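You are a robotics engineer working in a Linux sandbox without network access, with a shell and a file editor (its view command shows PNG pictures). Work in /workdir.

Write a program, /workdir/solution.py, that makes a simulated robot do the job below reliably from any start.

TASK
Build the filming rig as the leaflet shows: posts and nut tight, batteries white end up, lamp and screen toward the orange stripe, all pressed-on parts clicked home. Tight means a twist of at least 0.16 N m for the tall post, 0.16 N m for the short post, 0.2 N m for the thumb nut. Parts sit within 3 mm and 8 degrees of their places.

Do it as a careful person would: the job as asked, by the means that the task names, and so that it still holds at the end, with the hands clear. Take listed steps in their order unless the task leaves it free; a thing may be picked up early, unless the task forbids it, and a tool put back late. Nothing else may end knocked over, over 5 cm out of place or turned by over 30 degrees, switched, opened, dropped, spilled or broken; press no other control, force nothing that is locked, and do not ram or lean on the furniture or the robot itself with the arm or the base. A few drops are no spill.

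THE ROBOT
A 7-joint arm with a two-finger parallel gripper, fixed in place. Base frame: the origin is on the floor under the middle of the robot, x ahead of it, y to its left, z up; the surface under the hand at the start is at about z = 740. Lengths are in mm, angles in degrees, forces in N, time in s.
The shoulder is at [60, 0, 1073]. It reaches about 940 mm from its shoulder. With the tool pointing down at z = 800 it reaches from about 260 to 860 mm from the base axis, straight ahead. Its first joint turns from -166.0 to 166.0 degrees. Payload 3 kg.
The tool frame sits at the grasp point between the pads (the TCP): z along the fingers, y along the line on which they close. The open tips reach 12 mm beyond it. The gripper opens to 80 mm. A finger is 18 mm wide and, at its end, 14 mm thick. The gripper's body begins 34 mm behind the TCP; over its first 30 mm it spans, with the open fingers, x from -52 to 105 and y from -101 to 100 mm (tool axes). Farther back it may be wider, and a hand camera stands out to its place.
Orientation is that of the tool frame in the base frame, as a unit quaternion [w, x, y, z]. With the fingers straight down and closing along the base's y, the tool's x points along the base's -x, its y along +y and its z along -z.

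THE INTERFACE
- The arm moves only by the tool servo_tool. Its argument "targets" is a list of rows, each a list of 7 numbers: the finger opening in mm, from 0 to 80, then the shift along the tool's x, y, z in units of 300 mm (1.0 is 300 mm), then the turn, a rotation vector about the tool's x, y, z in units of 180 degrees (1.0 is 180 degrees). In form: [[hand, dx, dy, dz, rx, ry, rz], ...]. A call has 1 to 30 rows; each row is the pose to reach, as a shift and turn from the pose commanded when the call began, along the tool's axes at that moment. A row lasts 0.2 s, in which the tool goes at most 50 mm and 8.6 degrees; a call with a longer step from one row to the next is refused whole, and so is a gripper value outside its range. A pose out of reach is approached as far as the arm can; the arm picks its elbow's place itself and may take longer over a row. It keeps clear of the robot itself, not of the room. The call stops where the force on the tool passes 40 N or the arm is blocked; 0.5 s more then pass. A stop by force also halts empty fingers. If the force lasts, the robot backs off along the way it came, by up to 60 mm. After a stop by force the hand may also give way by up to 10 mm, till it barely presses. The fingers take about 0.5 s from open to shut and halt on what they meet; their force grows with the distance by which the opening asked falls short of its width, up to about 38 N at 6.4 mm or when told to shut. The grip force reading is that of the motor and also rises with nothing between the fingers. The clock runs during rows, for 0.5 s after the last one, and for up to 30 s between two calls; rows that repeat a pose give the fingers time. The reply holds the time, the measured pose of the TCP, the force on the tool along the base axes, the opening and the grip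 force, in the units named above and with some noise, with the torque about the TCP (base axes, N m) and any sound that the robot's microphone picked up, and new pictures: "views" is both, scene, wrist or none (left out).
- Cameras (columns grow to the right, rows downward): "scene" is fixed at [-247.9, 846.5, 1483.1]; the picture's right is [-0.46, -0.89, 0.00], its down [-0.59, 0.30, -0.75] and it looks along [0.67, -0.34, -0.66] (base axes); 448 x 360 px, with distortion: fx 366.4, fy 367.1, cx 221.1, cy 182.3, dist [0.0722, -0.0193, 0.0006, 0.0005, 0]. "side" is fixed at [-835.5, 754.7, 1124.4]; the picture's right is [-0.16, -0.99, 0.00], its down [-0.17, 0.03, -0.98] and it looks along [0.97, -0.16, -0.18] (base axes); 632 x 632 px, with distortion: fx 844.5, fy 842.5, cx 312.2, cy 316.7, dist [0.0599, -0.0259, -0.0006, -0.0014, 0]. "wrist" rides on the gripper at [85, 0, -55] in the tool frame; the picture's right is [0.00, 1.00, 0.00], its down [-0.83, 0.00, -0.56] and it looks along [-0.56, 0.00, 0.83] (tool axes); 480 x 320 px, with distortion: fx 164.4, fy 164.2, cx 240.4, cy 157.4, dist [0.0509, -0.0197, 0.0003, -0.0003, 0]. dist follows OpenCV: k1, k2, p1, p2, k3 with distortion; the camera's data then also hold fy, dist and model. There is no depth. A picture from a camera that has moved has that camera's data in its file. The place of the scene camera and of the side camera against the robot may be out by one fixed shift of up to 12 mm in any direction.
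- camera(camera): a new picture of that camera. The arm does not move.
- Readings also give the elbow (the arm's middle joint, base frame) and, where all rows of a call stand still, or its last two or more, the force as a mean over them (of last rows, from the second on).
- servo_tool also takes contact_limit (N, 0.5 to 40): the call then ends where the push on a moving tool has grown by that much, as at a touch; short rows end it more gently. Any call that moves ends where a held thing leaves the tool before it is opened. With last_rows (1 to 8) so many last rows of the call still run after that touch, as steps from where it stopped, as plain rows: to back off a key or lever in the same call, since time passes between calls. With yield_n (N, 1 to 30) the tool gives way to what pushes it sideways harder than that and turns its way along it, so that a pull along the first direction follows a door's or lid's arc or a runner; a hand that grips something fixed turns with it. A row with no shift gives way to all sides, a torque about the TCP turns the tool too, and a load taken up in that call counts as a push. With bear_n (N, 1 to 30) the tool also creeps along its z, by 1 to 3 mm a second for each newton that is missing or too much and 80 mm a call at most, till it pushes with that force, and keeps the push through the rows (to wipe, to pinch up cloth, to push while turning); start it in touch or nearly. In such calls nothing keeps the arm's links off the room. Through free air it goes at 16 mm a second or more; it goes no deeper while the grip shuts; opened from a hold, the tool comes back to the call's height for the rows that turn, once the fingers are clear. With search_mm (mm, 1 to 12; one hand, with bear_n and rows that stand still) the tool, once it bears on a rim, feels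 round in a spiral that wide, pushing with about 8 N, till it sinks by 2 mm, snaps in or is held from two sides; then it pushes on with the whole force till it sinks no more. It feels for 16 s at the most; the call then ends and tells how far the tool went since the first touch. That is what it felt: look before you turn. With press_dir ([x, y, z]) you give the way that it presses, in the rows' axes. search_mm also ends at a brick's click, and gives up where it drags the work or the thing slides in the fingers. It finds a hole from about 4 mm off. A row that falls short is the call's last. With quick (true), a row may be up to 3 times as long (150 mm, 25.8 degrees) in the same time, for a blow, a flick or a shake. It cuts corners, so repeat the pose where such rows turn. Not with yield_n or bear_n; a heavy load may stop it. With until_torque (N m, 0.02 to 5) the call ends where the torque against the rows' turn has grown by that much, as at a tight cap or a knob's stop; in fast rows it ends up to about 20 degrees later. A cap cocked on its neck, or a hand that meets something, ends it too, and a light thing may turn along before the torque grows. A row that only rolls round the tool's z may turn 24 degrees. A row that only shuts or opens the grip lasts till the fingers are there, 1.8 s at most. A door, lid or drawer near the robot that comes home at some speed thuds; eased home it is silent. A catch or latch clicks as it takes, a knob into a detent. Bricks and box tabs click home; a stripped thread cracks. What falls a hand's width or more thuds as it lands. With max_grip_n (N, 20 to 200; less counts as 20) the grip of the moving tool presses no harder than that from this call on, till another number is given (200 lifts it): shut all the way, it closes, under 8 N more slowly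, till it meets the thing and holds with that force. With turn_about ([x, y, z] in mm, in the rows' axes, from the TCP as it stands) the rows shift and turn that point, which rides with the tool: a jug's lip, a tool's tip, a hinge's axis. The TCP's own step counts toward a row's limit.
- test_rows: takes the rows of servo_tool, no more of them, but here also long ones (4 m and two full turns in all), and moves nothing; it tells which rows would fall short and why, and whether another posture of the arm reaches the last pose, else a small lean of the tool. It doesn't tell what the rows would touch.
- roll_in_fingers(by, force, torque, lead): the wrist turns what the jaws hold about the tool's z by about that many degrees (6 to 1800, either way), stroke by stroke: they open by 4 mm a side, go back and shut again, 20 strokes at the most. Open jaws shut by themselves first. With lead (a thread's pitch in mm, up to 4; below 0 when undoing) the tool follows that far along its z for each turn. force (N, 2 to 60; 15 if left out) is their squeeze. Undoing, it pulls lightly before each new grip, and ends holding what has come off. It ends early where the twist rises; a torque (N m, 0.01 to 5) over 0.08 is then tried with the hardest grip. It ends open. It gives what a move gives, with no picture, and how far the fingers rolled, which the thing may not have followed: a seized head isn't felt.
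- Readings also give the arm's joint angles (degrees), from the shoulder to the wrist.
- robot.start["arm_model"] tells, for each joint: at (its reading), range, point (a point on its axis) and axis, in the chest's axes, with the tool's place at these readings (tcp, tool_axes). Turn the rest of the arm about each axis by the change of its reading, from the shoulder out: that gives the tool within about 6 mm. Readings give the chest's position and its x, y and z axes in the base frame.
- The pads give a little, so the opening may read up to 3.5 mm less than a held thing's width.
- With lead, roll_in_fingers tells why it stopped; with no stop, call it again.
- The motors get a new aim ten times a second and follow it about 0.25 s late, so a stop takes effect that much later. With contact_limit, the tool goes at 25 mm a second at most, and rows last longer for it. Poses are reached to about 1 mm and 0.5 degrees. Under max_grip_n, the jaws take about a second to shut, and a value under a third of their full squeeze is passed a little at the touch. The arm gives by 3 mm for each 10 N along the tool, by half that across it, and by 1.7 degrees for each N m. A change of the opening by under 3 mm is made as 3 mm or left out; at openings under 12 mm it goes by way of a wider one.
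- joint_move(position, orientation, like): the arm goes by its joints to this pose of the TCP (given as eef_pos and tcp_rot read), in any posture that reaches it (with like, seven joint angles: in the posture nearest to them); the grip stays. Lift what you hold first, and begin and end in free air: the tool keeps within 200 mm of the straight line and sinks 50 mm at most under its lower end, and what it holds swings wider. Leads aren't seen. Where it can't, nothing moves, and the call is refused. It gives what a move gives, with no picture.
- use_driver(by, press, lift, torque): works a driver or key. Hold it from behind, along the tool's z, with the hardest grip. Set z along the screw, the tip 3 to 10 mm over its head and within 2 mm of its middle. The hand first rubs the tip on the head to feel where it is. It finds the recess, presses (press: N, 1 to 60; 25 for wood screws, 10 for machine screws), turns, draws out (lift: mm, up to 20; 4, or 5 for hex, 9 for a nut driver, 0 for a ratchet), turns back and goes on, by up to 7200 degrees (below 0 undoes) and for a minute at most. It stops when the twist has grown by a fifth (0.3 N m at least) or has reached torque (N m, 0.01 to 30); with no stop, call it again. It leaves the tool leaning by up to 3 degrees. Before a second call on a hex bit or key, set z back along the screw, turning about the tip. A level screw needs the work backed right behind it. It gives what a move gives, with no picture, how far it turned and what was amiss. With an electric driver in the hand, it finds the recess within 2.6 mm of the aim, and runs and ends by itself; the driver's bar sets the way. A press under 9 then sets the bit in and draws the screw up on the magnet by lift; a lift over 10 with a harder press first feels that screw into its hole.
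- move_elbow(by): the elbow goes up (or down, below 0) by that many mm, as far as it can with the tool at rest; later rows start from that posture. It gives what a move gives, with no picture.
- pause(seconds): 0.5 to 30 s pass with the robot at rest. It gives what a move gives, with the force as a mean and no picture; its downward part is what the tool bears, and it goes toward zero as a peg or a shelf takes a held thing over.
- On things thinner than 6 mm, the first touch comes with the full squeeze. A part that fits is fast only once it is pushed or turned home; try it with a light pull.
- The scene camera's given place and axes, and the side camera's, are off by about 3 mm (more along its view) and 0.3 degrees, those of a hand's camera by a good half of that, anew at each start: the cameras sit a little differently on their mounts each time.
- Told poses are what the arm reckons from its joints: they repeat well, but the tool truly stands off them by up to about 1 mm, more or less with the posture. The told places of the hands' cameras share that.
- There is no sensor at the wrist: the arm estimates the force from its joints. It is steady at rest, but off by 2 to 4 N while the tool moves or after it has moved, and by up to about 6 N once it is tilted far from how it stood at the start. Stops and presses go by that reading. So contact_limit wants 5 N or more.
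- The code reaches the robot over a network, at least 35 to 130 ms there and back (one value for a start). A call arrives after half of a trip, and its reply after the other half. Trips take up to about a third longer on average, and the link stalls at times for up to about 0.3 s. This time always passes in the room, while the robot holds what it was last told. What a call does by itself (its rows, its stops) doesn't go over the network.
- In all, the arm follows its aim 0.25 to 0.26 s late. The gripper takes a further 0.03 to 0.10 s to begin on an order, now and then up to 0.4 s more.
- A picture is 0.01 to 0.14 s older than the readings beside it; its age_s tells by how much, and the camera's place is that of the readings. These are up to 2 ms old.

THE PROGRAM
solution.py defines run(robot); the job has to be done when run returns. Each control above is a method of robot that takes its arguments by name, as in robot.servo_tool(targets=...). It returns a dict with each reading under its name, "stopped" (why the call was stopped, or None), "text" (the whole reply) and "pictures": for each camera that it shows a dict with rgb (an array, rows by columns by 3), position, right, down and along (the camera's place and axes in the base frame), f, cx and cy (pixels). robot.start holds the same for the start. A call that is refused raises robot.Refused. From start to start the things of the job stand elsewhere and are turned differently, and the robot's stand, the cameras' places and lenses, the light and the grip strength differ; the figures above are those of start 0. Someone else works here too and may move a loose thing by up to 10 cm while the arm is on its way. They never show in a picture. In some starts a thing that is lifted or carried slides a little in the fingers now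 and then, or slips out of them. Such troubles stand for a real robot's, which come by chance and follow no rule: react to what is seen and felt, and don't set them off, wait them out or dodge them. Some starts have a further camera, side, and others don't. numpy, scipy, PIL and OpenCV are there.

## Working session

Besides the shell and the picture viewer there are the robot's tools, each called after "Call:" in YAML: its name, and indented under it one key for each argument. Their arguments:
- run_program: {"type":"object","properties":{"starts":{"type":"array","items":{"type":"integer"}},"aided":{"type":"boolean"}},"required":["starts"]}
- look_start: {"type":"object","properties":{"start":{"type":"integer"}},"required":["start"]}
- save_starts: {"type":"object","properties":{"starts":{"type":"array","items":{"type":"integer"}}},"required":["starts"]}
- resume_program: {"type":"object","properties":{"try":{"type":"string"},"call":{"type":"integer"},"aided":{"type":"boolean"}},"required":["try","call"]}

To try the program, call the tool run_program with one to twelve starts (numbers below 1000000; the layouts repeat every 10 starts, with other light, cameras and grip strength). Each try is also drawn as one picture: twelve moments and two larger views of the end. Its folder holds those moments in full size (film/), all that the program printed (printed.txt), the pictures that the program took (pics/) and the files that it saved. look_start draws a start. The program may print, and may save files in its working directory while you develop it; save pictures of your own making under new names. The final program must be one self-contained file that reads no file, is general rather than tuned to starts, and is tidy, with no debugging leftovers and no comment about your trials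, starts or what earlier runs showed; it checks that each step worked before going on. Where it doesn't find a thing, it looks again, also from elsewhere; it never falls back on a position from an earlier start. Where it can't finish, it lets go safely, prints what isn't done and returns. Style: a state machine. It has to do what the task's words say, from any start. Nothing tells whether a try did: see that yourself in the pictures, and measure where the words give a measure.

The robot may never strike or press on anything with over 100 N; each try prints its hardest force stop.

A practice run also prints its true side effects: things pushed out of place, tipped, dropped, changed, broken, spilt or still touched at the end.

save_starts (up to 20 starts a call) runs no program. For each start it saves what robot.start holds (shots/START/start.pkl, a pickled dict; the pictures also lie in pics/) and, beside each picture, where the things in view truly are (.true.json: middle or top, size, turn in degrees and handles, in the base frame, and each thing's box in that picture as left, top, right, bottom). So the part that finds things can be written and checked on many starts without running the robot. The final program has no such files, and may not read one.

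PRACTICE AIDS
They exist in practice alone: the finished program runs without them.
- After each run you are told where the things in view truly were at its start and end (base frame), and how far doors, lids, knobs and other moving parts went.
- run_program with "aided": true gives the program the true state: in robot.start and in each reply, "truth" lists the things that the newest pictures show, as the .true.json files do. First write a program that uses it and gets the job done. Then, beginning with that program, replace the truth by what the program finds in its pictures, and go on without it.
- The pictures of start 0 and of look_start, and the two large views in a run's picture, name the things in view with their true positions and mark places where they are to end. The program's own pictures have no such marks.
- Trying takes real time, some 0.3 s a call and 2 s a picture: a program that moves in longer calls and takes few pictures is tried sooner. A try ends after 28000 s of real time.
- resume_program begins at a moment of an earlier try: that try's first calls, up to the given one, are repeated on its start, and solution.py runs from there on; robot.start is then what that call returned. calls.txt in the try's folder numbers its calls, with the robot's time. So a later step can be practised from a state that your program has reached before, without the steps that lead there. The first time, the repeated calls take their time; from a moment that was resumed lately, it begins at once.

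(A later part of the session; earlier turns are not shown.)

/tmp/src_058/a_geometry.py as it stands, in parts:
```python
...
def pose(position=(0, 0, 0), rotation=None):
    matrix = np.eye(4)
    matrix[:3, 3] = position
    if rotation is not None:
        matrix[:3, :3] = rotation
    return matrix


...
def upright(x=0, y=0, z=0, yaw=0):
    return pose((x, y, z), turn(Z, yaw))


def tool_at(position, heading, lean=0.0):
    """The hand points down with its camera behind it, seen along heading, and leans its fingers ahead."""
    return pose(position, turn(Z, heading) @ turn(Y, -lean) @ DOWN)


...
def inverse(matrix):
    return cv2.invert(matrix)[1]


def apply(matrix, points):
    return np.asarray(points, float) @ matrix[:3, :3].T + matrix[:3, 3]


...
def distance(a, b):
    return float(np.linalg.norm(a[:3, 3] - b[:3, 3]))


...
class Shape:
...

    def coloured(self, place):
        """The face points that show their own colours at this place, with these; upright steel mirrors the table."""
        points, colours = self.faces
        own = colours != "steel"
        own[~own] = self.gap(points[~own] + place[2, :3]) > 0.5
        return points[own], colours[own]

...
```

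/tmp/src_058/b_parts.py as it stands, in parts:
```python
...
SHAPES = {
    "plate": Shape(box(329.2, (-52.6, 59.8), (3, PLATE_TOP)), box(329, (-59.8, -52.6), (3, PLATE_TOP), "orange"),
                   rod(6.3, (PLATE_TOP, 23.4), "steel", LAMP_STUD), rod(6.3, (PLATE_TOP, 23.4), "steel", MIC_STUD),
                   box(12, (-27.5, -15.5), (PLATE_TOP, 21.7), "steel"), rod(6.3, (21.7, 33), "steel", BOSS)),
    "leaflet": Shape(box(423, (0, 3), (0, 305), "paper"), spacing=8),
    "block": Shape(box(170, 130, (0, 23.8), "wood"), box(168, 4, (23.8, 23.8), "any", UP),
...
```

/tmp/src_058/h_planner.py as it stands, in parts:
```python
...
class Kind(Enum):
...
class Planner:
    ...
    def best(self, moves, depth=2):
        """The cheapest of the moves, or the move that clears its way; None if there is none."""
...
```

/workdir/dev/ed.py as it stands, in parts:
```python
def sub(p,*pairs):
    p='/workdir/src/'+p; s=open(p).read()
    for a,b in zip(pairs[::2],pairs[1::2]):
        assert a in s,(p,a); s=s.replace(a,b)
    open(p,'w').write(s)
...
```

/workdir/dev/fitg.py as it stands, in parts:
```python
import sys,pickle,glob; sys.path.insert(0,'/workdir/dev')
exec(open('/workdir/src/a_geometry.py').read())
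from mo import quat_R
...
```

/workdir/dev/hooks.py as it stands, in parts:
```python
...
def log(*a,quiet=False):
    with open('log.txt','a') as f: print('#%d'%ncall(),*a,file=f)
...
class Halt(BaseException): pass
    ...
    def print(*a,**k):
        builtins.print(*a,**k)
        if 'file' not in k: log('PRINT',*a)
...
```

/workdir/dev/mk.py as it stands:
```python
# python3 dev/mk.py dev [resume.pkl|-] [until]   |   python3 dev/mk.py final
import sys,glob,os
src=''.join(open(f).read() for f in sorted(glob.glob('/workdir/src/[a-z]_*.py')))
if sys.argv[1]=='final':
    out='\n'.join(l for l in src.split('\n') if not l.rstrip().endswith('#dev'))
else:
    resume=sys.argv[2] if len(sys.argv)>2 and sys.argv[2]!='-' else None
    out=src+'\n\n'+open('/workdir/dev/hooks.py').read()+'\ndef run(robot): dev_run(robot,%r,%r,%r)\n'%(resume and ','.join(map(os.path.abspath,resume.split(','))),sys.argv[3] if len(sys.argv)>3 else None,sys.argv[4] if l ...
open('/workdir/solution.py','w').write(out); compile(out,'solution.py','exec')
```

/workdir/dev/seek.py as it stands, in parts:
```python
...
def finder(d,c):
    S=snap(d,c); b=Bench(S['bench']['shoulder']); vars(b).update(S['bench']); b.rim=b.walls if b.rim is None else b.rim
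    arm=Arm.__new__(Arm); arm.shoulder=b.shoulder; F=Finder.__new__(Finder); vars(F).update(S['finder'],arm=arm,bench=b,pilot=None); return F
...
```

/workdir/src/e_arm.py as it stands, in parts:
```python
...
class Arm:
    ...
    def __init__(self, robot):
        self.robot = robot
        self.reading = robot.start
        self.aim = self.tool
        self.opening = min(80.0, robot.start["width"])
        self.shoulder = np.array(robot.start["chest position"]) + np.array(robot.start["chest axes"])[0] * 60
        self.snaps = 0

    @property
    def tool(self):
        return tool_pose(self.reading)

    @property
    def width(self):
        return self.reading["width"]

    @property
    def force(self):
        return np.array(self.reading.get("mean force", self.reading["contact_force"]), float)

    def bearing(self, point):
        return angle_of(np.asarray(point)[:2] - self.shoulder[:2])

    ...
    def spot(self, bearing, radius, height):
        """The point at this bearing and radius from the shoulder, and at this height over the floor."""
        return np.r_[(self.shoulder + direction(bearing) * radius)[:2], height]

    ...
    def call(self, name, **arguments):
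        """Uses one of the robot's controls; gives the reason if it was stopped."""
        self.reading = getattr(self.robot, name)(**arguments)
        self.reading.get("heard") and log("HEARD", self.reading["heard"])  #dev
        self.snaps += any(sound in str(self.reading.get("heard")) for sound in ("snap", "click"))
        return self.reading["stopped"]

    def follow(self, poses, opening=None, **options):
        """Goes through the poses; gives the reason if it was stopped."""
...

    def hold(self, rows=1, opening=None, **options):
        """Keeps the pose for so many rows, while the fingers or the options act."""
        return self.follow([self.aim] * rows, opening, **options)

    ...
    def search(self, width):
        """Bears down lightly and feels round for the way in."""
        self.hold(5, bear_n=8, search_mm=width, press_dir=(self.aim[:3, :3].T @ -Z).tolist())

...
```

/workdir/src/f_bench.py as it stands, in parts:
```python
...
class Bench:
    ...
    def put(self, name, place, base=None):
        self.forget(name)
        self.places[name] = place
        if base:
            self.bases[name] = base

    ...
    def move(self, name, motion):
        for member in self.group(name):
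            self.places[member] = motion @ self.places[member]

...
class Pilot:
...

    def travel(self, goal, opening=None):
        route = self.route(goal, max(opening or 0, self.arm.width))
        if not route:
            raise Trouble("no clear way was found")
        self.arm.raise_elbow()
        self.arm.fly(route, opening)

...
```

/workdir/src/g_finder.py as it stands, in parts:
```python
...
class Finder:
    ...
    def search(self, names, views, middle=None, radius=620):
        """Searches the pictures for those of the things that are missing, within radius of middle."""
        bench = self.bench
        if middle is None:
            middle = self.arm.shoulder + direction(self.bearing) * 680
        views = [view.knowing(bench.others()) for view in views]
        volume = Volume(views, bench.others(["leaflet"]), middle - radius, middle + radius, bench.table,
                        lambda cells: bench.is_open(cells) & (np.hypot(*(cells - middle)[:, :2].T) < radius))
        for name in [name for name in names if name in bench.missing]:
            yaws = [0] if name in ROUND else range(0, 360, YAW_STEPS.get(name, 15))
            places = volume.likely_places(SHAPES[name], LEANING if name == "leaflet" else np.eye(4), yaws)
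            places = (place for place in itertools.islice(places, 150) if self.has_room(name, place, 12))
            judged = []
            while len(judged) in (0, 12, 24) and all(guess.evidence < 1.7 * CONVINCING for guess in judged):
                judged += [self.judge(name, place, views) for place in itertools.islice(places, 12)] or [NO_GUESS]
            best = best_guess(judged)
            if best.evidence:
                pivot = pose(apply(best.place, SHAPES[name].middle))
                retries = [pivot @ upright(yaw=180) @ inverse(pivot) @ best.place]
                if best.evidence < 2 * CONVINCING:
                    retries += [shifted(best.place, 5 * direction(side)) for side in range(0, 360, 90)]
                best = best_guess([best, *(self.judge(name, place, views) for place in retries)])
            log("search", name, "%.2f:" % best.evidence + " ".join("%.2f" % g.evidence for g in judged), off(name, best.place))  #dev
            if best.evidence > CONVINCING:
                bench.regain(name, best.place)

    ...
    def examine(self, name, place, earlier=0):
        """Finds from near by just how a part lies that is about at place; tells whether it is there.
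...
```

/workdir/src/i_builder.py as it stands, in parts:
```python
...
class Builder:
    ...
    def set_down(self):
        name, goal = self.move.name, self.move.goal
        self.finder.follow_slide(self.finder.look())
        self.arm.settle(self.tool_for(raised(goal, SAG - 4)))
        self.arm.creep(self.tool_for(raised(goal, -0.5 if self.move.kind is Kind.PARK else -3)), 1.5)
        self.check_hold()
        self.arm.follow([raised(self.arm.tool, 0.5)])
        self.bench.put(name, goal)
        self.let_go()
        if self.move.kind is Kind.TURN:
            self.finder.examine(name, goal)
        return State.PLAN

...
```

```bash
cd /workdir; cp /tmp/src_058/{e_arm,f_bench,g_finder}.py src/; grep -n "def laid" -B1 -A6 src/a_geometry.py; python3 - <<'E'
exec(open('dev/ed.py').read())
sub('a_geometry.py','''    def coloured(self, place):''','''    def swung(self, place):
        """The place, turned half round on the spot."""
        pivot = pose(apply(place, self.middle))
        return pivot @ upright(yaw=180) @ inverse(pivot) @ place

    def coloured(self, place):''')
sub('g_finder.py','''                pivot = pose(apply(best.place, SHAPES[name].middle))
                retries = [pivot @ upright(yaw=180) @ inverse(pivot) @ best.place]
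''','''                retries = [SHAPES[name].swung(best.place)]
''')
sub('i_builder.py','''        if self.move.kind is Kind.TURN:
            self.finder.examine(name, goal)
''','''        if self.move.kind is Kind.TURN and self.finder.examine(name, goal):
            seen = self.bench.places[name]
            if seen[:2, 2] @ goal[:2, 2] < -0.7:  # its two ends look alike, but it cannot have swung round
                self.bench.put(name, SHAPES[name].swung(seen))
''')
sub('e_arm.py','''    def hold(self, rows=1''','''    def unwind(self):
        """Takes the plain posture at this pose, which should be one where the upper arm stands about upright."""
        self.call("move_elbow", by=400)
        plain = [self.bearing(self.aim[:3, 3]), 0, 0, 120, 0, 60, 0]
        log("unwind", self.reading["joint angles"])  #dev
        with contextlib.suppress(self.robot.Refused):
            self.call("joint_move", position=self.reading["eef_pos"], orientation=self.reading["tcp_rot"], like=plain)
        log("unwound", self.reading["joint angles"], distance(self.aim, self.tool), self.reading["stopped"])  #dev
        self.aim = self.tool

    def hold(self, rows=1''','''    @property
    def force(self):''','''    @property
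    def wound_up(self):
        """Whether the first and the third joint have turned far against each other."""
        return abs(self.reading["joint angles"][2]) > 70

    @property
    def force(self):''')
sub('f_bench.py','''    def travel(self, goal, opening=None):
''','''    def unwind(self):
        """Takes the hand high up and near, where the arm can safely change its posture."""
        bearing = self.arm.bearing(self.arm.aim[:3, 3])
        route = self.route(tool_at(self.arm.spot(bearing, 540, self.bench.table + 340), bearing), 80)
        if route and not self.arm.follow(route):
            self.arm.unwind()

    def travel(self, goal, opening=None):
        if self.arm.wound_up and not self.load:
            self.unwind()
''')
E
python3 dev/mk.py dev runs/058_start7017/s0364_PLAN.pkl,runs/058_start7019/s1218_APPROACH.pkl,runs/058_start7013/s0556_APPROACH.pkl next; ls runs/058_start7019/s12*
```

```text
149-
150:    def laid(self, rotation):
151-        """The pose, with this rotation, in which the shape's lowest point is at height 0."""
152-        return pose(-Z * (self.edges[0][:, 0] @ rotation[2]).min(), rotation)
153-
154-    def travel(self, start, goal):
155-        """The longest way that any corner goes between two places."""
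156-        return np.linalg.norm(apply(goal - start, self.corners), axis=1).max()
runs/058_start7019/s1218_APPROACH.pkl
runs/058_start7019/s1220_GRIP.pkl
runs/058_start7019/s1226_CARRY.pkl
runs/058_start7019/s1228_PUT_BACK.pkl
runs/058_start7019/s1228_RECOVER.pkl
runs/058_start7019/s1248_APPROACH.pkl
runs/058_start7019/s1248_PLAN.pkl
runs/058_start7019/s1250_GRIP.pkl
runs/058_start7019/s1256_CARRY.pkl
runs/058_start7019/s1258_SET_DOWN.pkl
runs/058_start7019/s1267_RECOVER.pkl
runs/058_start7019/s1269_FINISH.pkl
runs/058_start7019/s1269_RECOVER.pkl
```

Call:
resume_program:
  try: "058_start7017"
  call: 364
  aided: true

```text
start 7017: the program ran to its end; ended at 1376 s after 107 calls; force stops 0; side effects: none; picture: runs/062_start7017/film.png
truly, at the start (base frame, mm): rig plate middle [660.0, 150.0, 757.0], turned -90.0 degrees; phone cradle middle [604.0, 525.0, 788.0], turned -86.0 degrees; smartphone middle [805.0, -193.0, 781.0], turned -59.0 degrees; microphone middle [751.0, -284.0, 795.0], turned -59.0 degrees; lamp filter middle [763.0, -218.0, 790.0], turned -59.0 degrees; battery middle [694.0, -190.0, 770.0], turned -59.0 degrees; battery middle [720.0, -233.0, 770.0], turned -59.0 degrees; tall post middle [602.0, 363.0, 776.0], turned 99.0 degrees; short post middle [386.0, 18.0, 764.0], turned 84.0 degrees; thumb nut middle [475.0, 265.0, 749.0], turned 78.0 degrees; video lamp middle [675.0, 384.0, 777.0], turned -106.0 degrees; battery cover middle [497.0, 347.0, 749.0], turned -123.0 degrees; top clamp middle [542.0, 236.0, 751.0], turned -107.0 degrees; microphone holder middle [536.0, -109.0, 762.0], turned -85.0 degrees; windscreen middle [410.0, -151.0, 762.0], turned -70.0 degrees
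truly, at the end (base frame, mm): rig plate middle [660.0, 152.0, 757.0], turned -90.0 degrees; phone cradle middle [657.0, 153.0, 799.0], turned -89.0 degrees; smartphone middle [805.0, -193.0, 781.0], turned -59.0 degrees; microphone middle [751.0, -284.0, 795.0], turned -59.0 degrees; lamp filter middle [763.0, -218.0, 790.0], turned -59.0 degrees; battery middle [674.0, 303.0, 873.0], turned -15.0 degrees; battery middle [674.0, 271.0, 873.0], turned 148.0 degrees; tall post middle [670.0, 287.0, 788.0], turned 100.0 degrees; short post middle [670.0, 17.0, 775.0], turned 86.0 degrees; thumb nut middle [638.0, 152.0, 772.0], turned -179.0 degrees; video lamp middle [666.0, 287.0, 849.0], turned -90.0 degrees; battery cover middle [497.0, 347.0, 749.0], turned -123.0 degrees; top clamp middle [542.0, 236.0, 751.0], turned -107.0 degrees; microphone holder middle [670.0, 17.0, 809.0], turned -71.0 degrees; windscreen middle [410.0, -151.0, 762.0], turned -70.0 degrees; leaflet middle [858.0, 162.0, 873.0], turned -92.0 degrees
halted
```

Call:
resume_program:
  try: "058_start7013"
  call: 556
  aided: true

```text
start 7013: the program ran to its end; ended at 1981 s after 153 calls; force stops 0; side effects: none; picture: runs/063_start7013/film.png
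truly, at the start (base frame, mm): rig plate middle [511.0, 604.0, 757.0], turned -39.0 degrees; phone cradle middle [233.0, 826.0, 788.0], turned -95.0 degrees; smartphone middle [817.0, 451.0, 781.0], turned -53.0 degrees; microphone middle [773.0, 355.0, 795.0], turned -53.0 degrees; lamp filter middle [779.0, 422.0, 790.0], turned -53.0 degrees; battery middle [706.0, 443.0, 770.0], turned -53.0 degrees; battery middle [737.0, 403.0, 770.0], turned -53.0 degrees; tall post middle [291.0, 740.0, 776.0], turned 133.0 degrees; short post middle [510.0, 305.0, 764.0], turned 115.0 degrees; thumb nut middle [322.0, 546.0, 749.0], turned 145.0 degrees; video lamp middle [381.0, 827.0, 777.0], turned -19.0 degrees; battery cover middle [327.0, 615.0, 749.0], turned -52.0 degrees; top clamp middle [387.0, 520.0, 751.0], turned -34.0 degrees; microphone holder middle [540.0, 404.0, 762.0], turned -70.0 degrees; windscreen middle [613.0, 359.0, 762.0], turned -83.0 degrees
truly, at the end (base frame, mm): rig plate middle [511.0, 603.0, 757.0], turned -39.0 degrees; phone cradle middle [509.0, 601.0, 799.0], turned -39.0 degrees; smartphone middle [754.0, 383.0, 781.0], turned -28.0 degrees; lamp filter middle [399.0, 678.0, 861.0], turned -39.0 degrees; battery middle [401.0, 709.0, 873.0], turned 6.0 degrees; battery middle [427.0, 688.0, 873.0], turned 24.0 degrees; tall post middle [412.0, 695.0, 788.0], turned 127.0 degrees; short post middle [622.0, 526.0, 775.0], turned 122.0 degrees; thumb nut middle [497.0, 586.0, 772.0], turned -98.0 degrees; video lamp middle [409.0, 692.0, 849.0], turned -39.0 degrees; battery cover middle [414.0, 698.0, 896.0], turned 141.0 degrees; top clamp middle [387.0, 520.0, 751.0], turned -34.0 degrees; microphone holder middle [622.0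, 526.0, 809.0], turned -78.0 degrees; windscreen middle [613.0, 359.0, 762.0], turned -83.0 degrees; leaflet middle [648.0, 796.0, 873.0], turned -46.0 degrees
halted
```

```bash
cd /workdir; grep "MOVE\|PRINT\|unw" runs/062_start7017/log.txt runs/063_start7013/log.txt -h | cut -c1-200
```

```text
#417 unwind [-98.3, -7.0, 75.3, 118.8, 7.8, 63.3, -5.8]
#418 unwound [-35.3, -1.9, 14.1, 119.1, 1.0, 62.6, -0.7] 0.24292040490979983 None
#424 MOVE TURN right battery (0, 0, 25) lean 60 {'grip': 4, 'strain': 2, 'table': 4, 'lean': 15}
#453 MOVE MOUNT right battery (0, 0, 49) lean 0 {'lamp': 4}
#472 PRINT halted
#593 MOVE TURN cover (0, 0, 5) lean 150 {'grip': 3, 'turns': 45, 'strain': 2, 'lean': 15}
#629 MOVE TURN cover (0, 0, 5) lean 150 {'grip': 3, 'turns': 45, 'strain': 2, 'lean': 15}
#654 MOVE TURN cover (-20, 0, 13) lean 53 {'tilt': 3, 'lean': 14}
#677 unwind [-15.1, 7.1, 104.0, 119.1, -7.6, 62.8, 5.5]
#678 unwound [80.5, -1.6, 6.3, 119.0, 0.4, 62.6, -0.5] 0.7507693946130213 None
#685 MOVE MOUNT cover (0, 0, 17.5) lean 0 {}
#710 PRINT halted
```

Call:
resume_program:
  try: "058_start7019"
  call: 1218
  aided: true

```text
start 7019: the program ran to its end; ended at 3276 s after 57 calls; force stops 0; side effects: none; picture: runs/064_start7019/film.png
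truly, at the start (base frame, mm): rig plate middle [515.0, 628.0, 757.0], turned -48.0 degrees; phone cradle middle [166.0, 841.0, 788.0], turned -22.0 degrees; smartphone middle [801.0, 413.0, 781.0], turned -59.0 degrees; microphone middle [748.0, 322.0, 795.0], turned -59.0 degrees; lamp filter middle [760.0, 388.0, 790.0], turned -59.0 degrees; battery middle [691.0, 416.0, 770.0], turned -59.0 degrees; battery middle [716.0, 373.0, 770.0], turned -59.0 degrees; tall post middle [344.0, 743.0, 776.0], turned 152.0 degrees; short post middle [544.0, 307.0, 764.0], turned 135.0 degrees; thumb nut middle [276.0, 573.0, 749.0], turned 158.0 degrees; video lamp middle [370.0, 821.0, 777.0], turned -41.0 degrees; battery cover middle [212.0, 614.0, 749.0], turned -15.0 degrees; top clamp middle [426.0, 435.0, 751.0], turned -58.0 degrees; microphone holder middle [608.0, 323.0, 762.0], turned -52.0 degrees; windscreen middle [680.0, 266.0, 762.0], turned -31.0 degrees
truly, at the end (base frame, mm): rig plate middle [513.0, 599.0, 757.0], turned -40.0 degrees; phone cradle middle [512.0, 597.0, 799.0], turned -39.0 degrees; smartphone middle [526.0, 616.0, 798.0], turned -39.0 degrees; microphone middle [623.0, 521.0, 855.0], turned 164.0 degrees; lamp filter middle [401.0, 677.0, 861.0], turned -40.0 degrees; battery middle [407.0, 706.0, 873.0], turned -14.0 degrees; battery middle [431.0, 686.0, 873.0], turned 68.0 degrees; tall post middle [416.0, 693.0, 788.0], turned 144.0 degrees; short post middle [623.0, 521.0, 775.0], turned 143.0 degrees; thumb nut middle [499.0, 582.0, 772.0], turned -95.0 degrees; video lamp middle [413.0, 690.0, 849.0], turned -40.0 degrees; battery cover middle [418.0, 696.0, 896.0], turned -40.0 degrees; top clamp middle [426.0, 435.0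, 751.0], turned -58.0 degrees; microphone holder middle [623.0, 521.0, 809.0], turned -31.0 degrees; windscreen middle [623.0, 521.0, 899.0], turned -102.0 degrees; parts block middle [698.0, 383.0, 752.0], turned -40.0 degrees
halted
```

```bash
cd /workdir; grep "MOVE\|PRINT\|unw" runs/064_start7019/log.txt -h | cut -c1-200; sed -n '/^#5[5-9][0-9]/p' runs/063_start7013/log.txt | sed 's/ 0\.[0-9][0-9] 0\.[0-9. ]* =>/ =>/'| cut -c1-170 | head -12; cp -r src /tmp/src_064; python3 dev/mk.py final; wc -l solution.py; awk 'length>120' solution.py | head
```

```text
#1221 unwind [127.7, -14.2, -81.9, 118.6, -15.4, 64.3, 11.6]
#1222 unwound [47.9, -1.7, -6.3, 119.2, -0.2, 62.4, 0.5] 0.8365153306014508 None
#1251 MOVE MOUNT windscreen (0, 0, 29) lean 0 {}
#1276 PRINT halted
#559 refit cover s0.89 n145 c0.99 d(0.3 -0.4 -0.0|0.0 0.0 -0.4) ERR(0.3 -0.0 0.3 y72.0 t180/180)
#565 gripped 23.2 [-0.4 -0.2  0.2] [0. 1. 2.]
#568 held cover s0.79 n82 c0.99 d(-16.2 0.1 11.2|0.0 -0.4 -0.0) s0 0.59 c0 0.99 w23.2 ERR(0.0 -0.2 0.8 y-30.0 t91/90) ERR(-0.1 -1.6 -19.0 y-30.0 t91/91)
#568 SLID cover ERR(-0.1 -1.6 -19.0 y-30.0 t91/91)
#585 lie cover 267 (207 477 r41) => 0.70 up(0.00 0.00 -1.00) at(199 444 749)  ERR(-0.3 0.3 0.3 y-72.0 t180/180)
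#593 lie cover 267 (198 444 r41) => 0.66 up(-0.00 -0.00 -1.00) at(199 444 749)  ERR(-0.3 0.3 0.3 y-72.0 t180/180)
#593 == PLAN cover real 42s sim 1714
#593 MOVE TURN cover (0, 0, 5) lean 150 {'grip': 3, 'turns': 45, 'strain': 2, 'lean': 15}
#595 refit cover s0.79 n145 c0.93 d(-0.1 -0.5 0.0|-0.0 -0.0 0.2) ERR(-0.4 -0.2 0.3 y-72.0 t180/180)
2376 solution.py
```

```bash
cd /workdir; python3 - <<'E'
import glob,re,collections
good=collections.Counter(); bad=[]; held=collections.Counter()
for f in sorted(glob.glob('runs/0[3-6]*/log.txt')):
    kind=None
    for l in open(f):
        m=re.search(r'MOVE (\w+)',l)
        if m: kind=m[1]
        if ' held ' in l: held[kind]+=1
        m=re.search(r'SLID (.*) ERR\((\S+) (\S+) ([-\d.]+)',l)
        if m:
            if abs(float(m[4]))>5: bad.append((f[5:18],kind,m[1],m[4]))
            else: good[kind]+=1
print(held,good); print(bad)
E
```

```text
Counter({'MOUNT': 1294, 'TURN': 168, 'PARK': 60, 'DRAG': 4, None: 3}) Counter({'MOUNT': 47, 'TURN': 4, 'PARK': 2})
[('057_start7001', 'TURN', 'nut', '-7.8'), ('058_start7013', 'TURN', 'cover', '-24.6'), ('058_start7014', 'PARK', 'cover', '-15.3'), ('061_start7013', 'TURN', 'cover', '-19.7'), ('063_start7013', None, 'cover', '-19.0'), ('063_start7013', 'TURN', 'cover', '-23.1')]
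```

```bash
cd /workdir; python3 - <<'E'
import glob,re,collections
rows=[]
for f in sorted(glob.glob('runs/0[3-6]*/log.txt')):
    prev=None
    for l in open(f):
        m=re.search(r'SLID (.*) ERR\((\S+) (\S+) ([-\d.]+)',l)
        if m:
            h=re.search(r's([\d.]+) n(\d+) c([\d.]+) .* s0 ([\d.]+) c0 ([\d.]+) w\S+ ERR\(\S+ \S+ ([-\d.]+)',prev)
            if h: rows.append((float(h[4]),float(h[1]),m[1],float(h[6]),float(m[4])))
        prev=l
for r in sorted(rows,reverse=True)[:26]: print(r)
E
```

```text
(0.77, 0.97, 'filter', 3.4, -4.5)
(0.71, 0.89, 'right battery', 3.0, 0.1)
(0.69, 0.88, 'left battery', 1.8, -0.9)
(0.63, 0.85, 'cover', 1.3, -19.7)
(0.61, 0.84, 'cover', 0.3, -23.1)
(0.59, 0.79, 'cover', 0.8, -19.0)
(0.59, 0.78, 'phone', 0.9, -1.8)
(0.57, 0.87, 'filter', 5.6, -0.0)
(0.56, 0.75, 'nut', 0.4, -3.1)
(0.55, 0.77, 'phone', 0.6, -2.3)
(0.55, 0.73, 'nut', 0.7, -7.8)
(0.52, 0.89, 'filter', 6.0, 0.7)
(0.51, 0.87, 'filter', 4.7, 0.0)
(0.51, 0.7, 'nut', -0.3, 1.5)
(0.48, 0.93, 'filter', 9.2, -0.0)
(0.48, 0.8, 'right battery', 10.5, 1.4)
(0.47, 0.82, 'phone', 0.5, -3.0)
(0.42, 0.9, 'clamp', 3.8, 1.3)
(0.41, 0.88, 'phone', 12.7, 1.7)
(0.4, 0.6, 'cover', 1.0, -2.1)
(0.37, 0.67, 'nut', 2.7, 1.1)
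(0.36, 0.65, 'nut', 2.5, 0.2)
(0.32, 0.63, 'cover', -8.8, -24.6)
(0.32, 0.51, 'cover', 1.1, -15.3)
(0.23, 0.92, 'holder', 13.7, 1.9)
(0.22, 0.85, 'clamp', 4.2, 1.0)
```

```bash
cd /workdir; sed -n 1,40p solution.py; python3 -m pyflakes solution.py 2>&1 | head; grep -n "log(\|#dev\|pickle\|open(\|truth\|start 0\|trial" solution.py | head; python3 - <<'E'
import ast,re
src=open('/workdir/solution.py').read(); t=ast.parse(src)
names=[n.name for n in ast.walk(t) if isinstance(n,(ast.FunctionDef,ast.ClassDef))]
names+=[x.id for n in t.body if isinstance(n,ast.Assign) for tg in n.targets for x in ast.walk(tg) if isinstance(x,ast.Name)]
names+=[(a.asname or a.name) for n in t.body if isinstance(n,(ast.Import,ast.ImportFrom)) for a in n.names]
print([n for n in set(names) if len(re.findall(r'\b'+n+r'\b',src,re.I))<2])
E
```

```text
"""Builds the filming rig with a 7-joint arm and its hand camera.

Lengths are in mm, angles in degrees. A pose is a 4 x 4 matrix in the robot's base frame.
"""
import contextlib
import copy
import itertools
from collections import Counter
from dataclasses import dataclass, replace
from enum import Enum, auto
from functools import cached_property, lru_cache

import cv2
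import numpy as np
from scipy.spatial import ConvexHull
from scipy.spatial.transform import Rotation

# ---------------------------------------------------------------- geometry

X, Y, Z = np.eye(3)
DOWN = np.diag([-1.0, 1.0, -1.0])
OCTANTS = np.array(list(itertools.product((1, -1), repeat=3)))


def pose(position=(0, 0, 0), rotation=None):
    matrix = np.eye(4)
    matrix[:3, 3] = position
    if rotation is not None:
        matrix[:3, :3] = rotation
    return matrix


def turn(axis, degrees):
    return cv2.Rodrigues(np.radians(np.asarray(axis, float) * degrees))[0]


def upright(x=0, y=0, z=0, yaw=0):
    return pose((x, y, z), turn(Z, yaw))


python3.13: No module named pyflakes
1139:    def is_open(self, points):
1433:                        lambda cells: bench.is_open(cells) & (np.hypot(*(cells - middle)[:, :2].T) < radius))
1470:        spots = spots[bench.is_open(spots)]
1518:        tiles = [tile for tile in tiles if bench.is_open(tile + 50 * np.array([X, -X, Y, -Y])).any()]
[]
```

Call:
run_program:
  starts: [300,301,302,303,304,305,306,307,309]
  aided: false

```text
start 300: the program ran to its end; ended at 1433 s after 575 calls; force stops 0; side effects: none; picture: runs/065_start300/film.png
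truly, at the start (base frame, mm): rig plate middle [494.0, 590.0, 757.0], turned -41.0 degrees; phone cradle middle [188.0, 840.0, 788.0], turned -18.0 degrees; smartphone middle [778.0, 441.0, 781.0], turned -46.0 degrees; microphone middle [746.0, 340.0, 795.0], turned -46.0 degrees; lamp filter middle [744.0, 407.0, 790.0], turned -46.0 degrees; battery middle [670.0, 419.0, 770.0], turned -46.0 degrees; battery middle [704.0, 383.0, 770.0], turned -46.0 degrees; tall post middle [308.0, 758.0, 776.0], turned 128.0 degrees; short post middle [467.0, 385.0, 764.0], turned 115.0 degrees; thumb nut middle [343.0, 506.0, 749.0], turned 169.0 degrees; video lamp middle [348.0, 834.0, 777.0], turned -63.0 degrees; battery cover middle [249.0, 557.0, 749.0], turned -57.0 degrees; top clamp middle [423.0, 461.0, 751.0], turned -35.0 degrees; microphone holder middle [566.0, 308.0, 762.0], turned -35.0 degrees; windscreen middle [698.0, 268.0, 762.0], turned -76.0 degrees; parts block middle [744.0, 407.0, 752.0], turned -46.0 degrees
truly, at the end (base frame, mm): rig plate middle [494.0, 589.0, 757.0], turned -41.0 degrees; phone cradle middle [492.0, 587.0, 799.0], turned -41.0 degrees; smartphone middle [507.0, 603.0, 798.0], turned -41.0 degrees; microphone middle [603.0, 507.0, 855.0], turned -10.0 degrees; lamp filter middle [384.0, 667.0, 861.0], turned -40.0 degrees; battery middle [388.0, 697.0, 873.0], turned 35.0 degrees; battery middle [413.0, 677.0, 873.0], turned 50.0 degrees; tall post middle [398.0, 684.0, 788.0], turned 119.0 degrees; short post middle [602.0, 508.0, 775.0], turned 122.0 degrees; thumb nut middle [479.0, 572.0, 772.0], turned -74.0 degrees; video lamp middle [396.0, 682.0, 849.0], turned -40.0 degrees; battery cover middle [401.0, 688.0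, 896.0], turned -41.0 degrees; top clamp middle [509.0, 607.0, 838.0], turned -41.0 degrees; microphone holder middle [602.0, 508.0, 809.0], turned -16.0 degrees; windscreen middle [603.0, 507.0, 899.0], turned -57.0 degrees; parts block middle [733.0, 412.0, 752.0], turned -42.0 degrees
The rig is built.

start 301: the program ran to its end; ended at 1593 s after 622 calls; force stops 0; side effects: none; picture: runs/065_start301/film.png
truly, at the start (base frame, mm): rig plate middle [515.0, 620.0, 757.0], turned -61.0 degrees; phone cradle middle [151.0, 801.0, 788.0], turned -86.0 degrees; smartphone middle [813.0, 439.0, 781.0], turned -51.0 degrees; microphone middle [772.0, 342.0, 795.0], turned -51.0 degrees; lamp filter middle [775.0, 409.0, 790.0], turned -51.0 degrees; battery middle [703.0, 427.0, 770.0], turned -51.0 degrees; battery middle [734.0, 388.0, 770.0], turned -51.0 degrees; tall post middle [252.0, 750.0, 776.0], turned 121.0 degrees; short post middle [422.0, 368.0, 764.0], turned 156.0 degrees; thumb nut middle [331.0, 487.0, 749.0], turned 156.0 degrees; video lamp middle [378.0, 834.0, 777.0], turned -52.0 degrees; battery cover middle [201.0, 653.0, 749.0], turned -44.0 degrees; top clamp middle [431.0, 498.0, 751.0], turned -63.0 degrees; microphone holder middle [605.0, 401.0, 762.0], turned -29.0 degrees; windscreen middle [710.0, 293.0, 762.0], turned -10.0 degrees
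truly, at the end (base frame, mm): rig plate middle [503.0, 585.0, 757.0], turned -50.0 degrees; phone cradle middle [502.0, 583.0, 799.0], turned -50.0 degrees; smartphone middle [520.0, 599.0, 798.0], turned -50.0 degrees; microphone middle [597.0, 488.0, 855.0], turned -35.0 degrees; lamp filter middle [407.0, 681.0, 861.0], turned -50.0 degrees; battery middle [418.0, 710.0, 873.0], turned 41.0 degrees; battery middle [438.0, 685.0, 873.0], turned 38.0 degrees; tall post middle [424.0, 695.0, 788.0], turned 104.0 degrees; short post middle [597.0, 488.0, 775.0], turned 153.0 degrees; thumb nut middle [486.0, 571.0, 772.0], turned -95.0 degrees; video lamp middle [421.0, 692.0, 849.0], turned -50.0 degrees; battery cover middle [427.0, 697.0, 896.0], turned -50.0 degrees; top clamp middle [523.0, 600.0, 838.0], turned -50.0 degrees; microphone holder middle [597.0, 488.0, 809.0], turned -19.0 degrees; windscreen middle [597.0, 488.0, 899.0], turned 1.0 degrees; parts block middle [768.0, 409.0, 752.0], turned -50.0 degrees
The rig is built.

start 302: the program ran to its end; ended at 1497 s after 579 calls; force stops 0; side effects: none; picture: runs/065_start302/film.png
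truly, at the start (base frame, mm): rig plate middle [473.0, 589.0, 757.0], turned -43.0 degrees; phone cradle middle [172.0, 745.0, 788.0], turned -71.0 degrees; smartphone middle [743.0, 474.0, 781.0], turned -42.0 degrees; microphone middle [717.0, 372.0, 795.0], turned -42.0 degrees; lamp filter middle [710.0, 438.0, 790.0], turned -42.0 degrees; battery middle [636.0, 446.0, 770.0], turned -42.0 degrees; battery middle [673.0, 412.0, 770.0], turned -42.0 degrees; tall post middle [452.0, 772.0, 776.0], turned 120.0 degrees; short post middle [563.0, 322.0, 764.0], turned 105.0 degrees; thumb nut middle [323.0, 544.0, 749.0], turned 131.0 degrees; video lamp middle [353.0, 820.0, 777.0], turned -59.0 degrees; battery cover middle [278.0, 792.0, 749.0], turned -25.0 degrees; top clamp middle [412.0, 458.0, 751.0], turned -47.0 degrees; microphone holder middle [632.0, 339.0, 762.0], turned -32.0 degrees; windscreen middle [668.0, 204.0, 762.0], turned -49.0 degrees
truly, at the end (base frame, mm): rig plate middle [474.0, 588.0, 757.0], turned -43.0 degrees; phone cradle middle [472.0, 586.0, 799.0], turned -43.0 degrees; smartphone middle [487.0, 604.0, 798.0], turned -44.0 degrees; microphone middle [580.0, 504.0, 855.0], turned -28.0 degrees; lamp filter middle [367.0, 671.0, 861.0], turned -43.0 degrees; battery middle [372.0, 701.0, 873.0], turned 47.0 degrees; battery middle [396.0, 679.0, 873.0], turned 48.0 degrees; tall post middle [381.0, 687.0, 788.0], turned 93.0 degrees; short post middle [579.0, 504.0, 775.0], turned 124.0 degrees; thumb nut middle [459.0, 572.0, 772.0], turned -107.0 degrees; video lamp middle [379.0, 685.0, 849.0], turned -43.0 degrees; battery cover middle [384.0, 690.0, 896.0], turned -43.0 degrees; top clamp middle [490.0, 606.0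, 838.0], turned -44.0 degrees; microphone holder middle [579.0, 504.0, 809.0], turned -15.0 degrees; windscreen middle [580.0, 504.0, 899.0], turned -16.0 degrees; parts block middle [701.0, 437.0, 752.0], turned -42.0 degrees
The rig is built.

start 303: the program ran to its end; ended at 1547 s after 590 calls; force stops 0; side effects: none; picture: runs/065_start303/film.png
truly, at the start (base frame, mm): rig plate middle [511.0, 604.0, 757.0], turned -39.0 degrees; phone cradle middle [233.0, 826.0, 788.0], turned -95.0 degrees; smartphone middle [817.0, 451.0, 781.0], turned -53.0 degrees; microphone middle [773.0, 355.0, 795.0], turned -53.0 degrees; lamp filter middle [779.0, 422.0, 790.0], turned -53.0 degrees; battery middle [706.0, 443.0, 770.0], turned -53.0 degrees; battery middle [737.0, 403.0, 770.0], turned -53.0 degrees; tall post middle [291.0, 740.0, 776.0], turned 133.0 degrees; short post middle [510.0, 305.0, 764.0], turned 115.0 degrees; thumb nut middle [322.0, 546.0, 749.0], turned 145.0 degrees; video lamp middle [381.0, 827.0, 777.0], turned -19.0 degrees; battery cover middle [327.0, 615.0, 749.0], turned -52.0 degrees; top clamp middle [387.0, 520.0, 751.0], turned -34.0 degrees; microphone holder middle [540.0, 404.0, 762.0], turned -70.0 degrees; windscreen middle [613.0, 359.0, 762.0], turned -83.0 degrees; parts block middle [779.0, 422.0, 752.0], turned -53.0 degrees
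truly, at the end (base frame, mm): rig plate middle [511.0, 603.0, 757.0], turned -39.0 degrees; phone cradle middle [510.0, 601.0, 799.0], turned -39.0 degrees; smartphone middle [524.0, 619.0, 798.0], turned -39.0 degrees; microphone middle [622.0, 526.0, 855.0], turned -8.0 degrees; lamp filter middle [399.0, 679.0, 861.0], turned -39.0 degrees; battery middle [403.0, 709.0, 873.0], turned 7.0 degrees; battery middle [427.0, 690.0, 873.0], turned 27.0 degrees; tall post middle [413.0, 696.0, 788.0], turned 126.0 degrees; short post middle [623.0, 526.0, 775.0], turned 122.0 degrees; thumb nut middle [498.0, 586.0, 772.0], turned -95.0 degrees; video lamp middle [410.0, 693.0, 849.0], turned -39.0 degrees; battery cover middle [415.0, 699.0, 896.0], turned -39.0 degrees; top clamp middle [527.0, 622.0, 838.0], turned -39.0 degrees; microphone holder middle [623.0, 526.0, 809.0], turned -72.0 degrees; windscreen middle [622.0, 526.0, 899.0], turned -32.0 degrees; parts block middle [782.0, 407.0, 752.0], turned -53.0 degrees
The rig is built.

start 304: the program ran to its end; ended at 1562 s after 626 calls; force stops 0; side effects: none; picture: runs/065_start304/film.png
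truly, at the start (base frame, mm): rig plate middle [530.0, 577.0, 757.0], turned -40.0 degrees; phone cradle middle [183.0, 769.0, 788.0], turned -78.0 degrees; smartphone middle [788.0, 418.0, 781.0], turned -56.0 degrees; microphone middle [739.0, 324.0, 795.0], turned -56.0 degrees; lamp filter middle [748.0, 391.0, 790.0], turned -56.0 degrees; battery middle [677.0, 415.0, 770.0], turned -56.0 degrees; battery middle [705.0, 374.0, 770.0], turned -56.0 degrees; tall post middle [426.0, 786.0, 776.0], turned 131.0 degrees; short post middle [477.0, 420.0, 764.0], turned 170.0 degrees; thumb nut middle [332.0, 511.0, 749.0], turned 136.0 degrees; video lamp middle [353.0, 835.0, 777.0], turned -21.0 degrees; battery cover middle [353.0, 725.0, 749.0], turned -39.0 degrees; top clamp middle [431.0, 455.0, 751.0], turned -77.0 degrees; microphone holder middle [482.0, 351.0, 762.0], turned -61.0 degrees; windscreen middle [572.0, 229.0, 762.0], turned -36.0 degrees
truly, at the end (base frame, mm): rig plate middle [529.0, 575.0, 757.0], turned -39.0 degrees; phone cradle middle [528.0, 573.0, 799.0], turned -39.0 degrees; smartphone middle [542.0, 591.0, 798.0], turned -40.0 degrees; microphone middle [641.0, 497.0, 855.0], turned -39.0 degrees; lamp filter middle [418.0, 650.0, 861.0], turned -39.0 degrees; battery middle [421.0, 681.0, 873.0], turned 51.0 degrees; battery middle [446.0, 661.0, 873.0], turned 46.0 degrees; tall post middle [431.0, 668.0, 788.0], turned 110.0 degrees; short post middle [640.0, 497.0, 775.0], turned -166.0 degrees; thumb nut middle [516.0, 558.0, 772.0], turned -100.0 degrees; video lamp middle [429.0, 665.0, 849.0], turned -39.0 degrees; battery cover middle [434.0, 671.0, 896.0], turned -39.0 degrees; top clamp middle [545.0, 593.0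, 838.0], turned -40.0 degrees; microphone holder middle [640.0, 497.0, 809.0], turned -71.0 degrees; windscreen middle [641.0, 497.0, 899.0], turned -30.0 degrees; parts block middle [740.0, 388.0, 752.0], turned -56.0 degrees
The rig is built.

start 305: the program ran to its end; ended at 1442 s after 577 calls; force stops 0; side effects: none; picture: runs/065_start305/film.png
truly, at the start (base frame, mm): rig plate middle [508.0, 594.0, 757.0], turned -52.0 degrees; phone cradle middle [193.0, 822.0, 788.0], turned -55.0 degrees; smartphone middle [810.0, 438.0, 781.0], turned -38.0 degrees; microphone middle [792.0, 334.0, 795.0], turned -38.0 degrees; lamp filter middle [780.0, 400.0, 790.0], turned -38.0 degrees; battery middle [705.0, 401.0, 770.0], turned -38.0 degrees; battery middle [745.0, 371.0, 770.0], turned -38.0 degrees; tall post middle [315.0, 687.0, 776.0], turned 123.0 degrees; short post middle [552.0, 375.0, 764.0], turned 145.0 degrees; thumb nut middle [325.0, 550.0, 749.0], turned 155.0 degrees; video lamp middle [355.0, 826.0, 777.0], turned -34.0 degrees; battery cover middle [211.0, 642.0, 749.0], turned -45.0 degrees; top clamp middle [431.0, 485.0, 751.0], turned -46.0 degrees; microphone holder middle [453.0, 328.0, 762.0], turned -34.0 degrees; windscreen middle [641.0, 189.0, 762.0], turned -48.0 degrees
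truly, at the end (base frame, mm): rig plate middle [517.0, 571.0, 757.0], turned -51.0 degrees; phone cradle middle [515.0, 569.0, 799.0], turned -50.0 degrees; smartphone middle [532.0, 584.0, 798.0], turned -50.0 degrees; microphone middle [610.0, 473.0, 855.0], turned -20.0 degrees; lamp filter middle [422.0, 667.0, 861.0], turned -51.0 degrees; battery middle [432.0, 697.0, 873.0], turned 10.0 degrees; battery middle [452.0, 671.0, 873.0], turned 40.0 degrees; tall post middle [439.0, 681.0, 788.0], turned 102.0 degrees; short post middle [610.0, 473.0, 775.0], turned 158.0 degrees; thumb nut middle [500.0, 557.0, 772.0], turned -94.0 degrees; video lamp middle [436.0, 679.0, 849.0], turned -51.0 degrees; battery cover middle [442.0, 684.0, 896.0], turned -50.0 degrees; top clamp middle [535.0, 586.0, 838.0], turned -50.0 degrees; microphone holder middle [610.0, 473.0, 809.0], turned -38.0 degrees; windscreen middle [610.0, 473.0, 899.0], turned -24.0 degrees; parts block middle [773.0, 397.0, 752.0], turned -38.0 degrees
The rig is built.

start 306: the program ran to its end; ended at 1580 s after 629 calls; force stops 0; side effects: none; picture: runs/065_start306/film.png
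truly, at the start (base frame, mm): rig plate middle [527.0, 611.0, 757.0], turned -48.0 degrees; phone cradle middle [173.0, 778.0, 788.0], turned -81.0 degrees; smartphone middle [792.0, 434.0, 781.0], turned -33.0 degrees; microphone middle [783.0, 329.0, 795.0], turned -33.0 degrees; lamp filter middle [766.0, 394.0, 790.0], turned -33.0 degrees; battery middle [691.0, 389.0, 770.0], turned -33.0 degrees; battery middle [733.0, 362.0, 770.0], turned -33.0 degrees; tall post middle [263.0, 745.0, 776.0], turned 148.0 degrees; short post middle [606.0, 392.0, 764.0], turned 129.0 degrees; thumb nut middle [313.0, 488.0, 749.0], turned 102.0 degrees; video lamp middle [382.0, 790.0, 777.0], turned -47.0 degrees; battery cover middle [255.0, 552.0, 749.0], turned -43.0 degrees; top clamp middle [342.0, 580.0, 751.0], turned -53.0 degrees; microphone holder middle [581.0, 344.0, 762.0], turned -29.0 degrees; windscreen middle [658.0, 315.0, 762.0], turned -38.0 degrees; parts block middle [766.0, 394.0, 752.0], turned -33.0 degrees
truly, at the end (base frame, mm): rig plate middle [530.0, 588.0, 757.0], turned -43.0 degrees; phone cradle middle [528.0, 586.0, 799.0], turned -43.0 degrees; smartphone middle [543.0, 603.0, 798.0], turned -43.0 degrees; microphone middle [635.0, 503.0, 855.0], turned -12.0 degrees; lamp filter middle [423.0, 671.0, 861.0], turned -43.0 degrees; battery middle [428.0, 701.0, 873.0], turned 0.0 degrees; battery middle [451.0, 679.0, 873.0], turned 44.0 degrees; tall post middle [438.0, 687.0, 788.0], turned -164.0 degrees; short post middle [635.0, 503.0, 775.0], turned 147.0 degrees; thumb nut middle [515.0, 572.0, 772.0], turned -138.0 degrees; video lamp middle [435.0, 684.0, 849.0], turned -43.0 degrees; battery cover middle [440.0, 690.0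, 896.0], turned -43.0 degrees; top clamp middle [546.0, 605.0, 838.0], turned -43.0 degrees; microphone holder middle [635.0, 503.0, 809.0], turned -12.0 degrees; windscreen middle [635.0, 503.0, 899.0], turned -22.0 degrees; parts block middle [758.0, 389.0, 752.0], turned -33.0 degrees
The rig is built.

start 307: the program ran to its end; ended at 1330 s after 506 calls; force stops 0; side effects: none; picture: runs/065_start307/film.png
truly, at the start (base frame, mm): rig plate middle [660.0, 150.0, 757.0], turned -90.0 degrees; phone cradle middle [604.0, 525.0, 788.0], turned -86.0 degrees; smartphone middle [805.0, -193.0, 781.0], turned -59.0 degrees; microphone middle [751.0, -284.0, 795.0], turned -59.0 degrees; lamp filter middle [763.0, -218.0, 790.0], turned -59.0 degrees; battery middle [694.0, -190.0, 770.0], turned -59.0 degrees; battery middle [720.0, -233.0, 770.0], turned -59.0 degrees; tall post middle [602.0, 363.0, 776.0], turned 99.0 degrees; short post middle [386.0, 18.0, 764.0], turned 84.0 degrees; thumb nut middle [475.0, 265.0, 749.0], turned 78.0 degrees; video lamp middle [675.0, 384.0, 777.0], turned -106.0 degrees; battery cover middle [497.0, 347.0, 749.0], turned -123.0 degrees; top clamp middle [542.0, 236.0, 751.0], turned -107.0 degrees; microphone holder middle [536.0, -109.0, 762.0], turned -85.0 degrees; windscreen middle [410.0, -151.0, 762.0], turned -70.0 degrees; parts block middle [763.0, -218.0, 752.0], turned -59.0 degrees
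truly, at the end (base frame, mm): rig plate middle [659.0, 152.0, 757.0], turned -90.0 degrees; phone cradle middle [657.0, 152.0, 799.0], turned -90.0 degrees; smartphone middle [680.0, 152.0, 798.0], turned -91.0 degrees; microphone middle [668.0, 17.0, 855.0], turned -30.0 degrees; lamp filter middle [647.0, 287.0, 861.0], turned -90.0 degrees; battery middle [674.0, 303.0, 873.0], turned -15.0 degrees; battery middle [674.0, 271.0, 873.0], turned 0.0 degrees; tall post middle [670.0, 287.0, 788.0], turned 100.0 degrees; short post middle [668.0, 17.0, 775.0], turned 84.0 degrees; thumb nut middle [637.0, 152.0, 772.0], turned 176.0 degrees; video lamp middle [666.0, 287.0, 849.0], turned -90.0 degrees; battery cover middle [674.0, 287.0, 896.0], turned -91.0 degrees; top clamp middle [683.0, 152.0, 838.0], turned -90.0 degrees; microphone holder middle [668.0, 17.0, 809.0], turned -71.0 degrees; windscreen middle [668.0, 17.0, 899.0], turned -39.0 degrees; leaflet middle [858.0, 162.0, 873.0], turned -92.0 degrees
The rig is built.

start 309: the program ran to its end; ended at 1552 s after 624 calls; force stops 0; side effects: none; picture: runs/065_start309/film.png
truly, at the start (base frame, mm): rig plate middle [515.0, 628.0, 757.0], turned -48.0 degrees; phone cradle middle [166.0, 841.0, 788.0], turned -22.0 degrees; smartphone middle [801.0, 413.0, 781.0], turned -59.0 degrees; microphone middle [748.0, 322.0, 795.0], turned -59.0 degrees; lamp filter middle [760.0, 388.0, 790.0], turned -59.0 degrees; battery middle [691.0, 416.0, 770.0], turned -59.0 degrees; battery middle [716.0, 373.0, 770.0], turned -59.0 degrees; tall post middle [344.0, 743.0, 776.0], turned 152.0 degrees; short post middle [544.0, 307.0, 764.0], turned 135.0 degrees; thumb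 nut middle [276.0, 573.0, 749.0], turned 158.0 degrees; video lamp middle [370.0, 821.0, 777.0], turned -41.0 degrees; battery cover middle [212.0, 614.0, 749.0], turned -15.0 degrees; top clamp middle [426.0, 435.0, 751.0], turned -58.0 degrees; microphone holder middle [608.0, 323.0, 762.0], turned -52.0 degrees; windscreen middle [680.0, 266.0, 762.0], turned -31.0 degrees
truly, at the end (base frame, mm): rig plate middle [513.0, 600.0, 757.0], turned -40.0 degrees; phone cradle middle [510.0, 599.0, 799.0], turned -39.0 degrees; smartphone middle [525.0, 617.0, 798.0], turned -39.0 degrees; microphone middle [623.0, 522.0, 855.0], turned -24.0 degrees; lamp filter middle [400.0, 677.0, 861.0], turned -39.0 degrees; battery middle [405.0, 708.0, 873.0], turned -12.0 degrees; battery middle [430.0, 687.0, 873.0], turned 53.0 degrees; tall post middle [415.0, 694.0, 788.0], turned 144.0 degrees; short post middle [623.0, 522.0, 775.0], turned 141.0 degrees; thumb nut middle [499.0, 583.0, 772.0], turned -96.0 degrees; video lamp middle [412.0, 691.0, 849.0], turned -39.0 degrees; battery cover middle [417.0, 697.0, 896.0], turned -39.0 degrees; top clamp middle [527.0, 619.0, 838.0], turned -39.0 degrees; microphone holder middle [623.0, 522.0, 809.0], turned -31.0 degrees; windscreen middle [623.0, 522.0, 899.0], turned -27.0 degrees; parts block middle [751.0, 397.0, 752.0], turned -55.0 degrees
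The rig is built.
```

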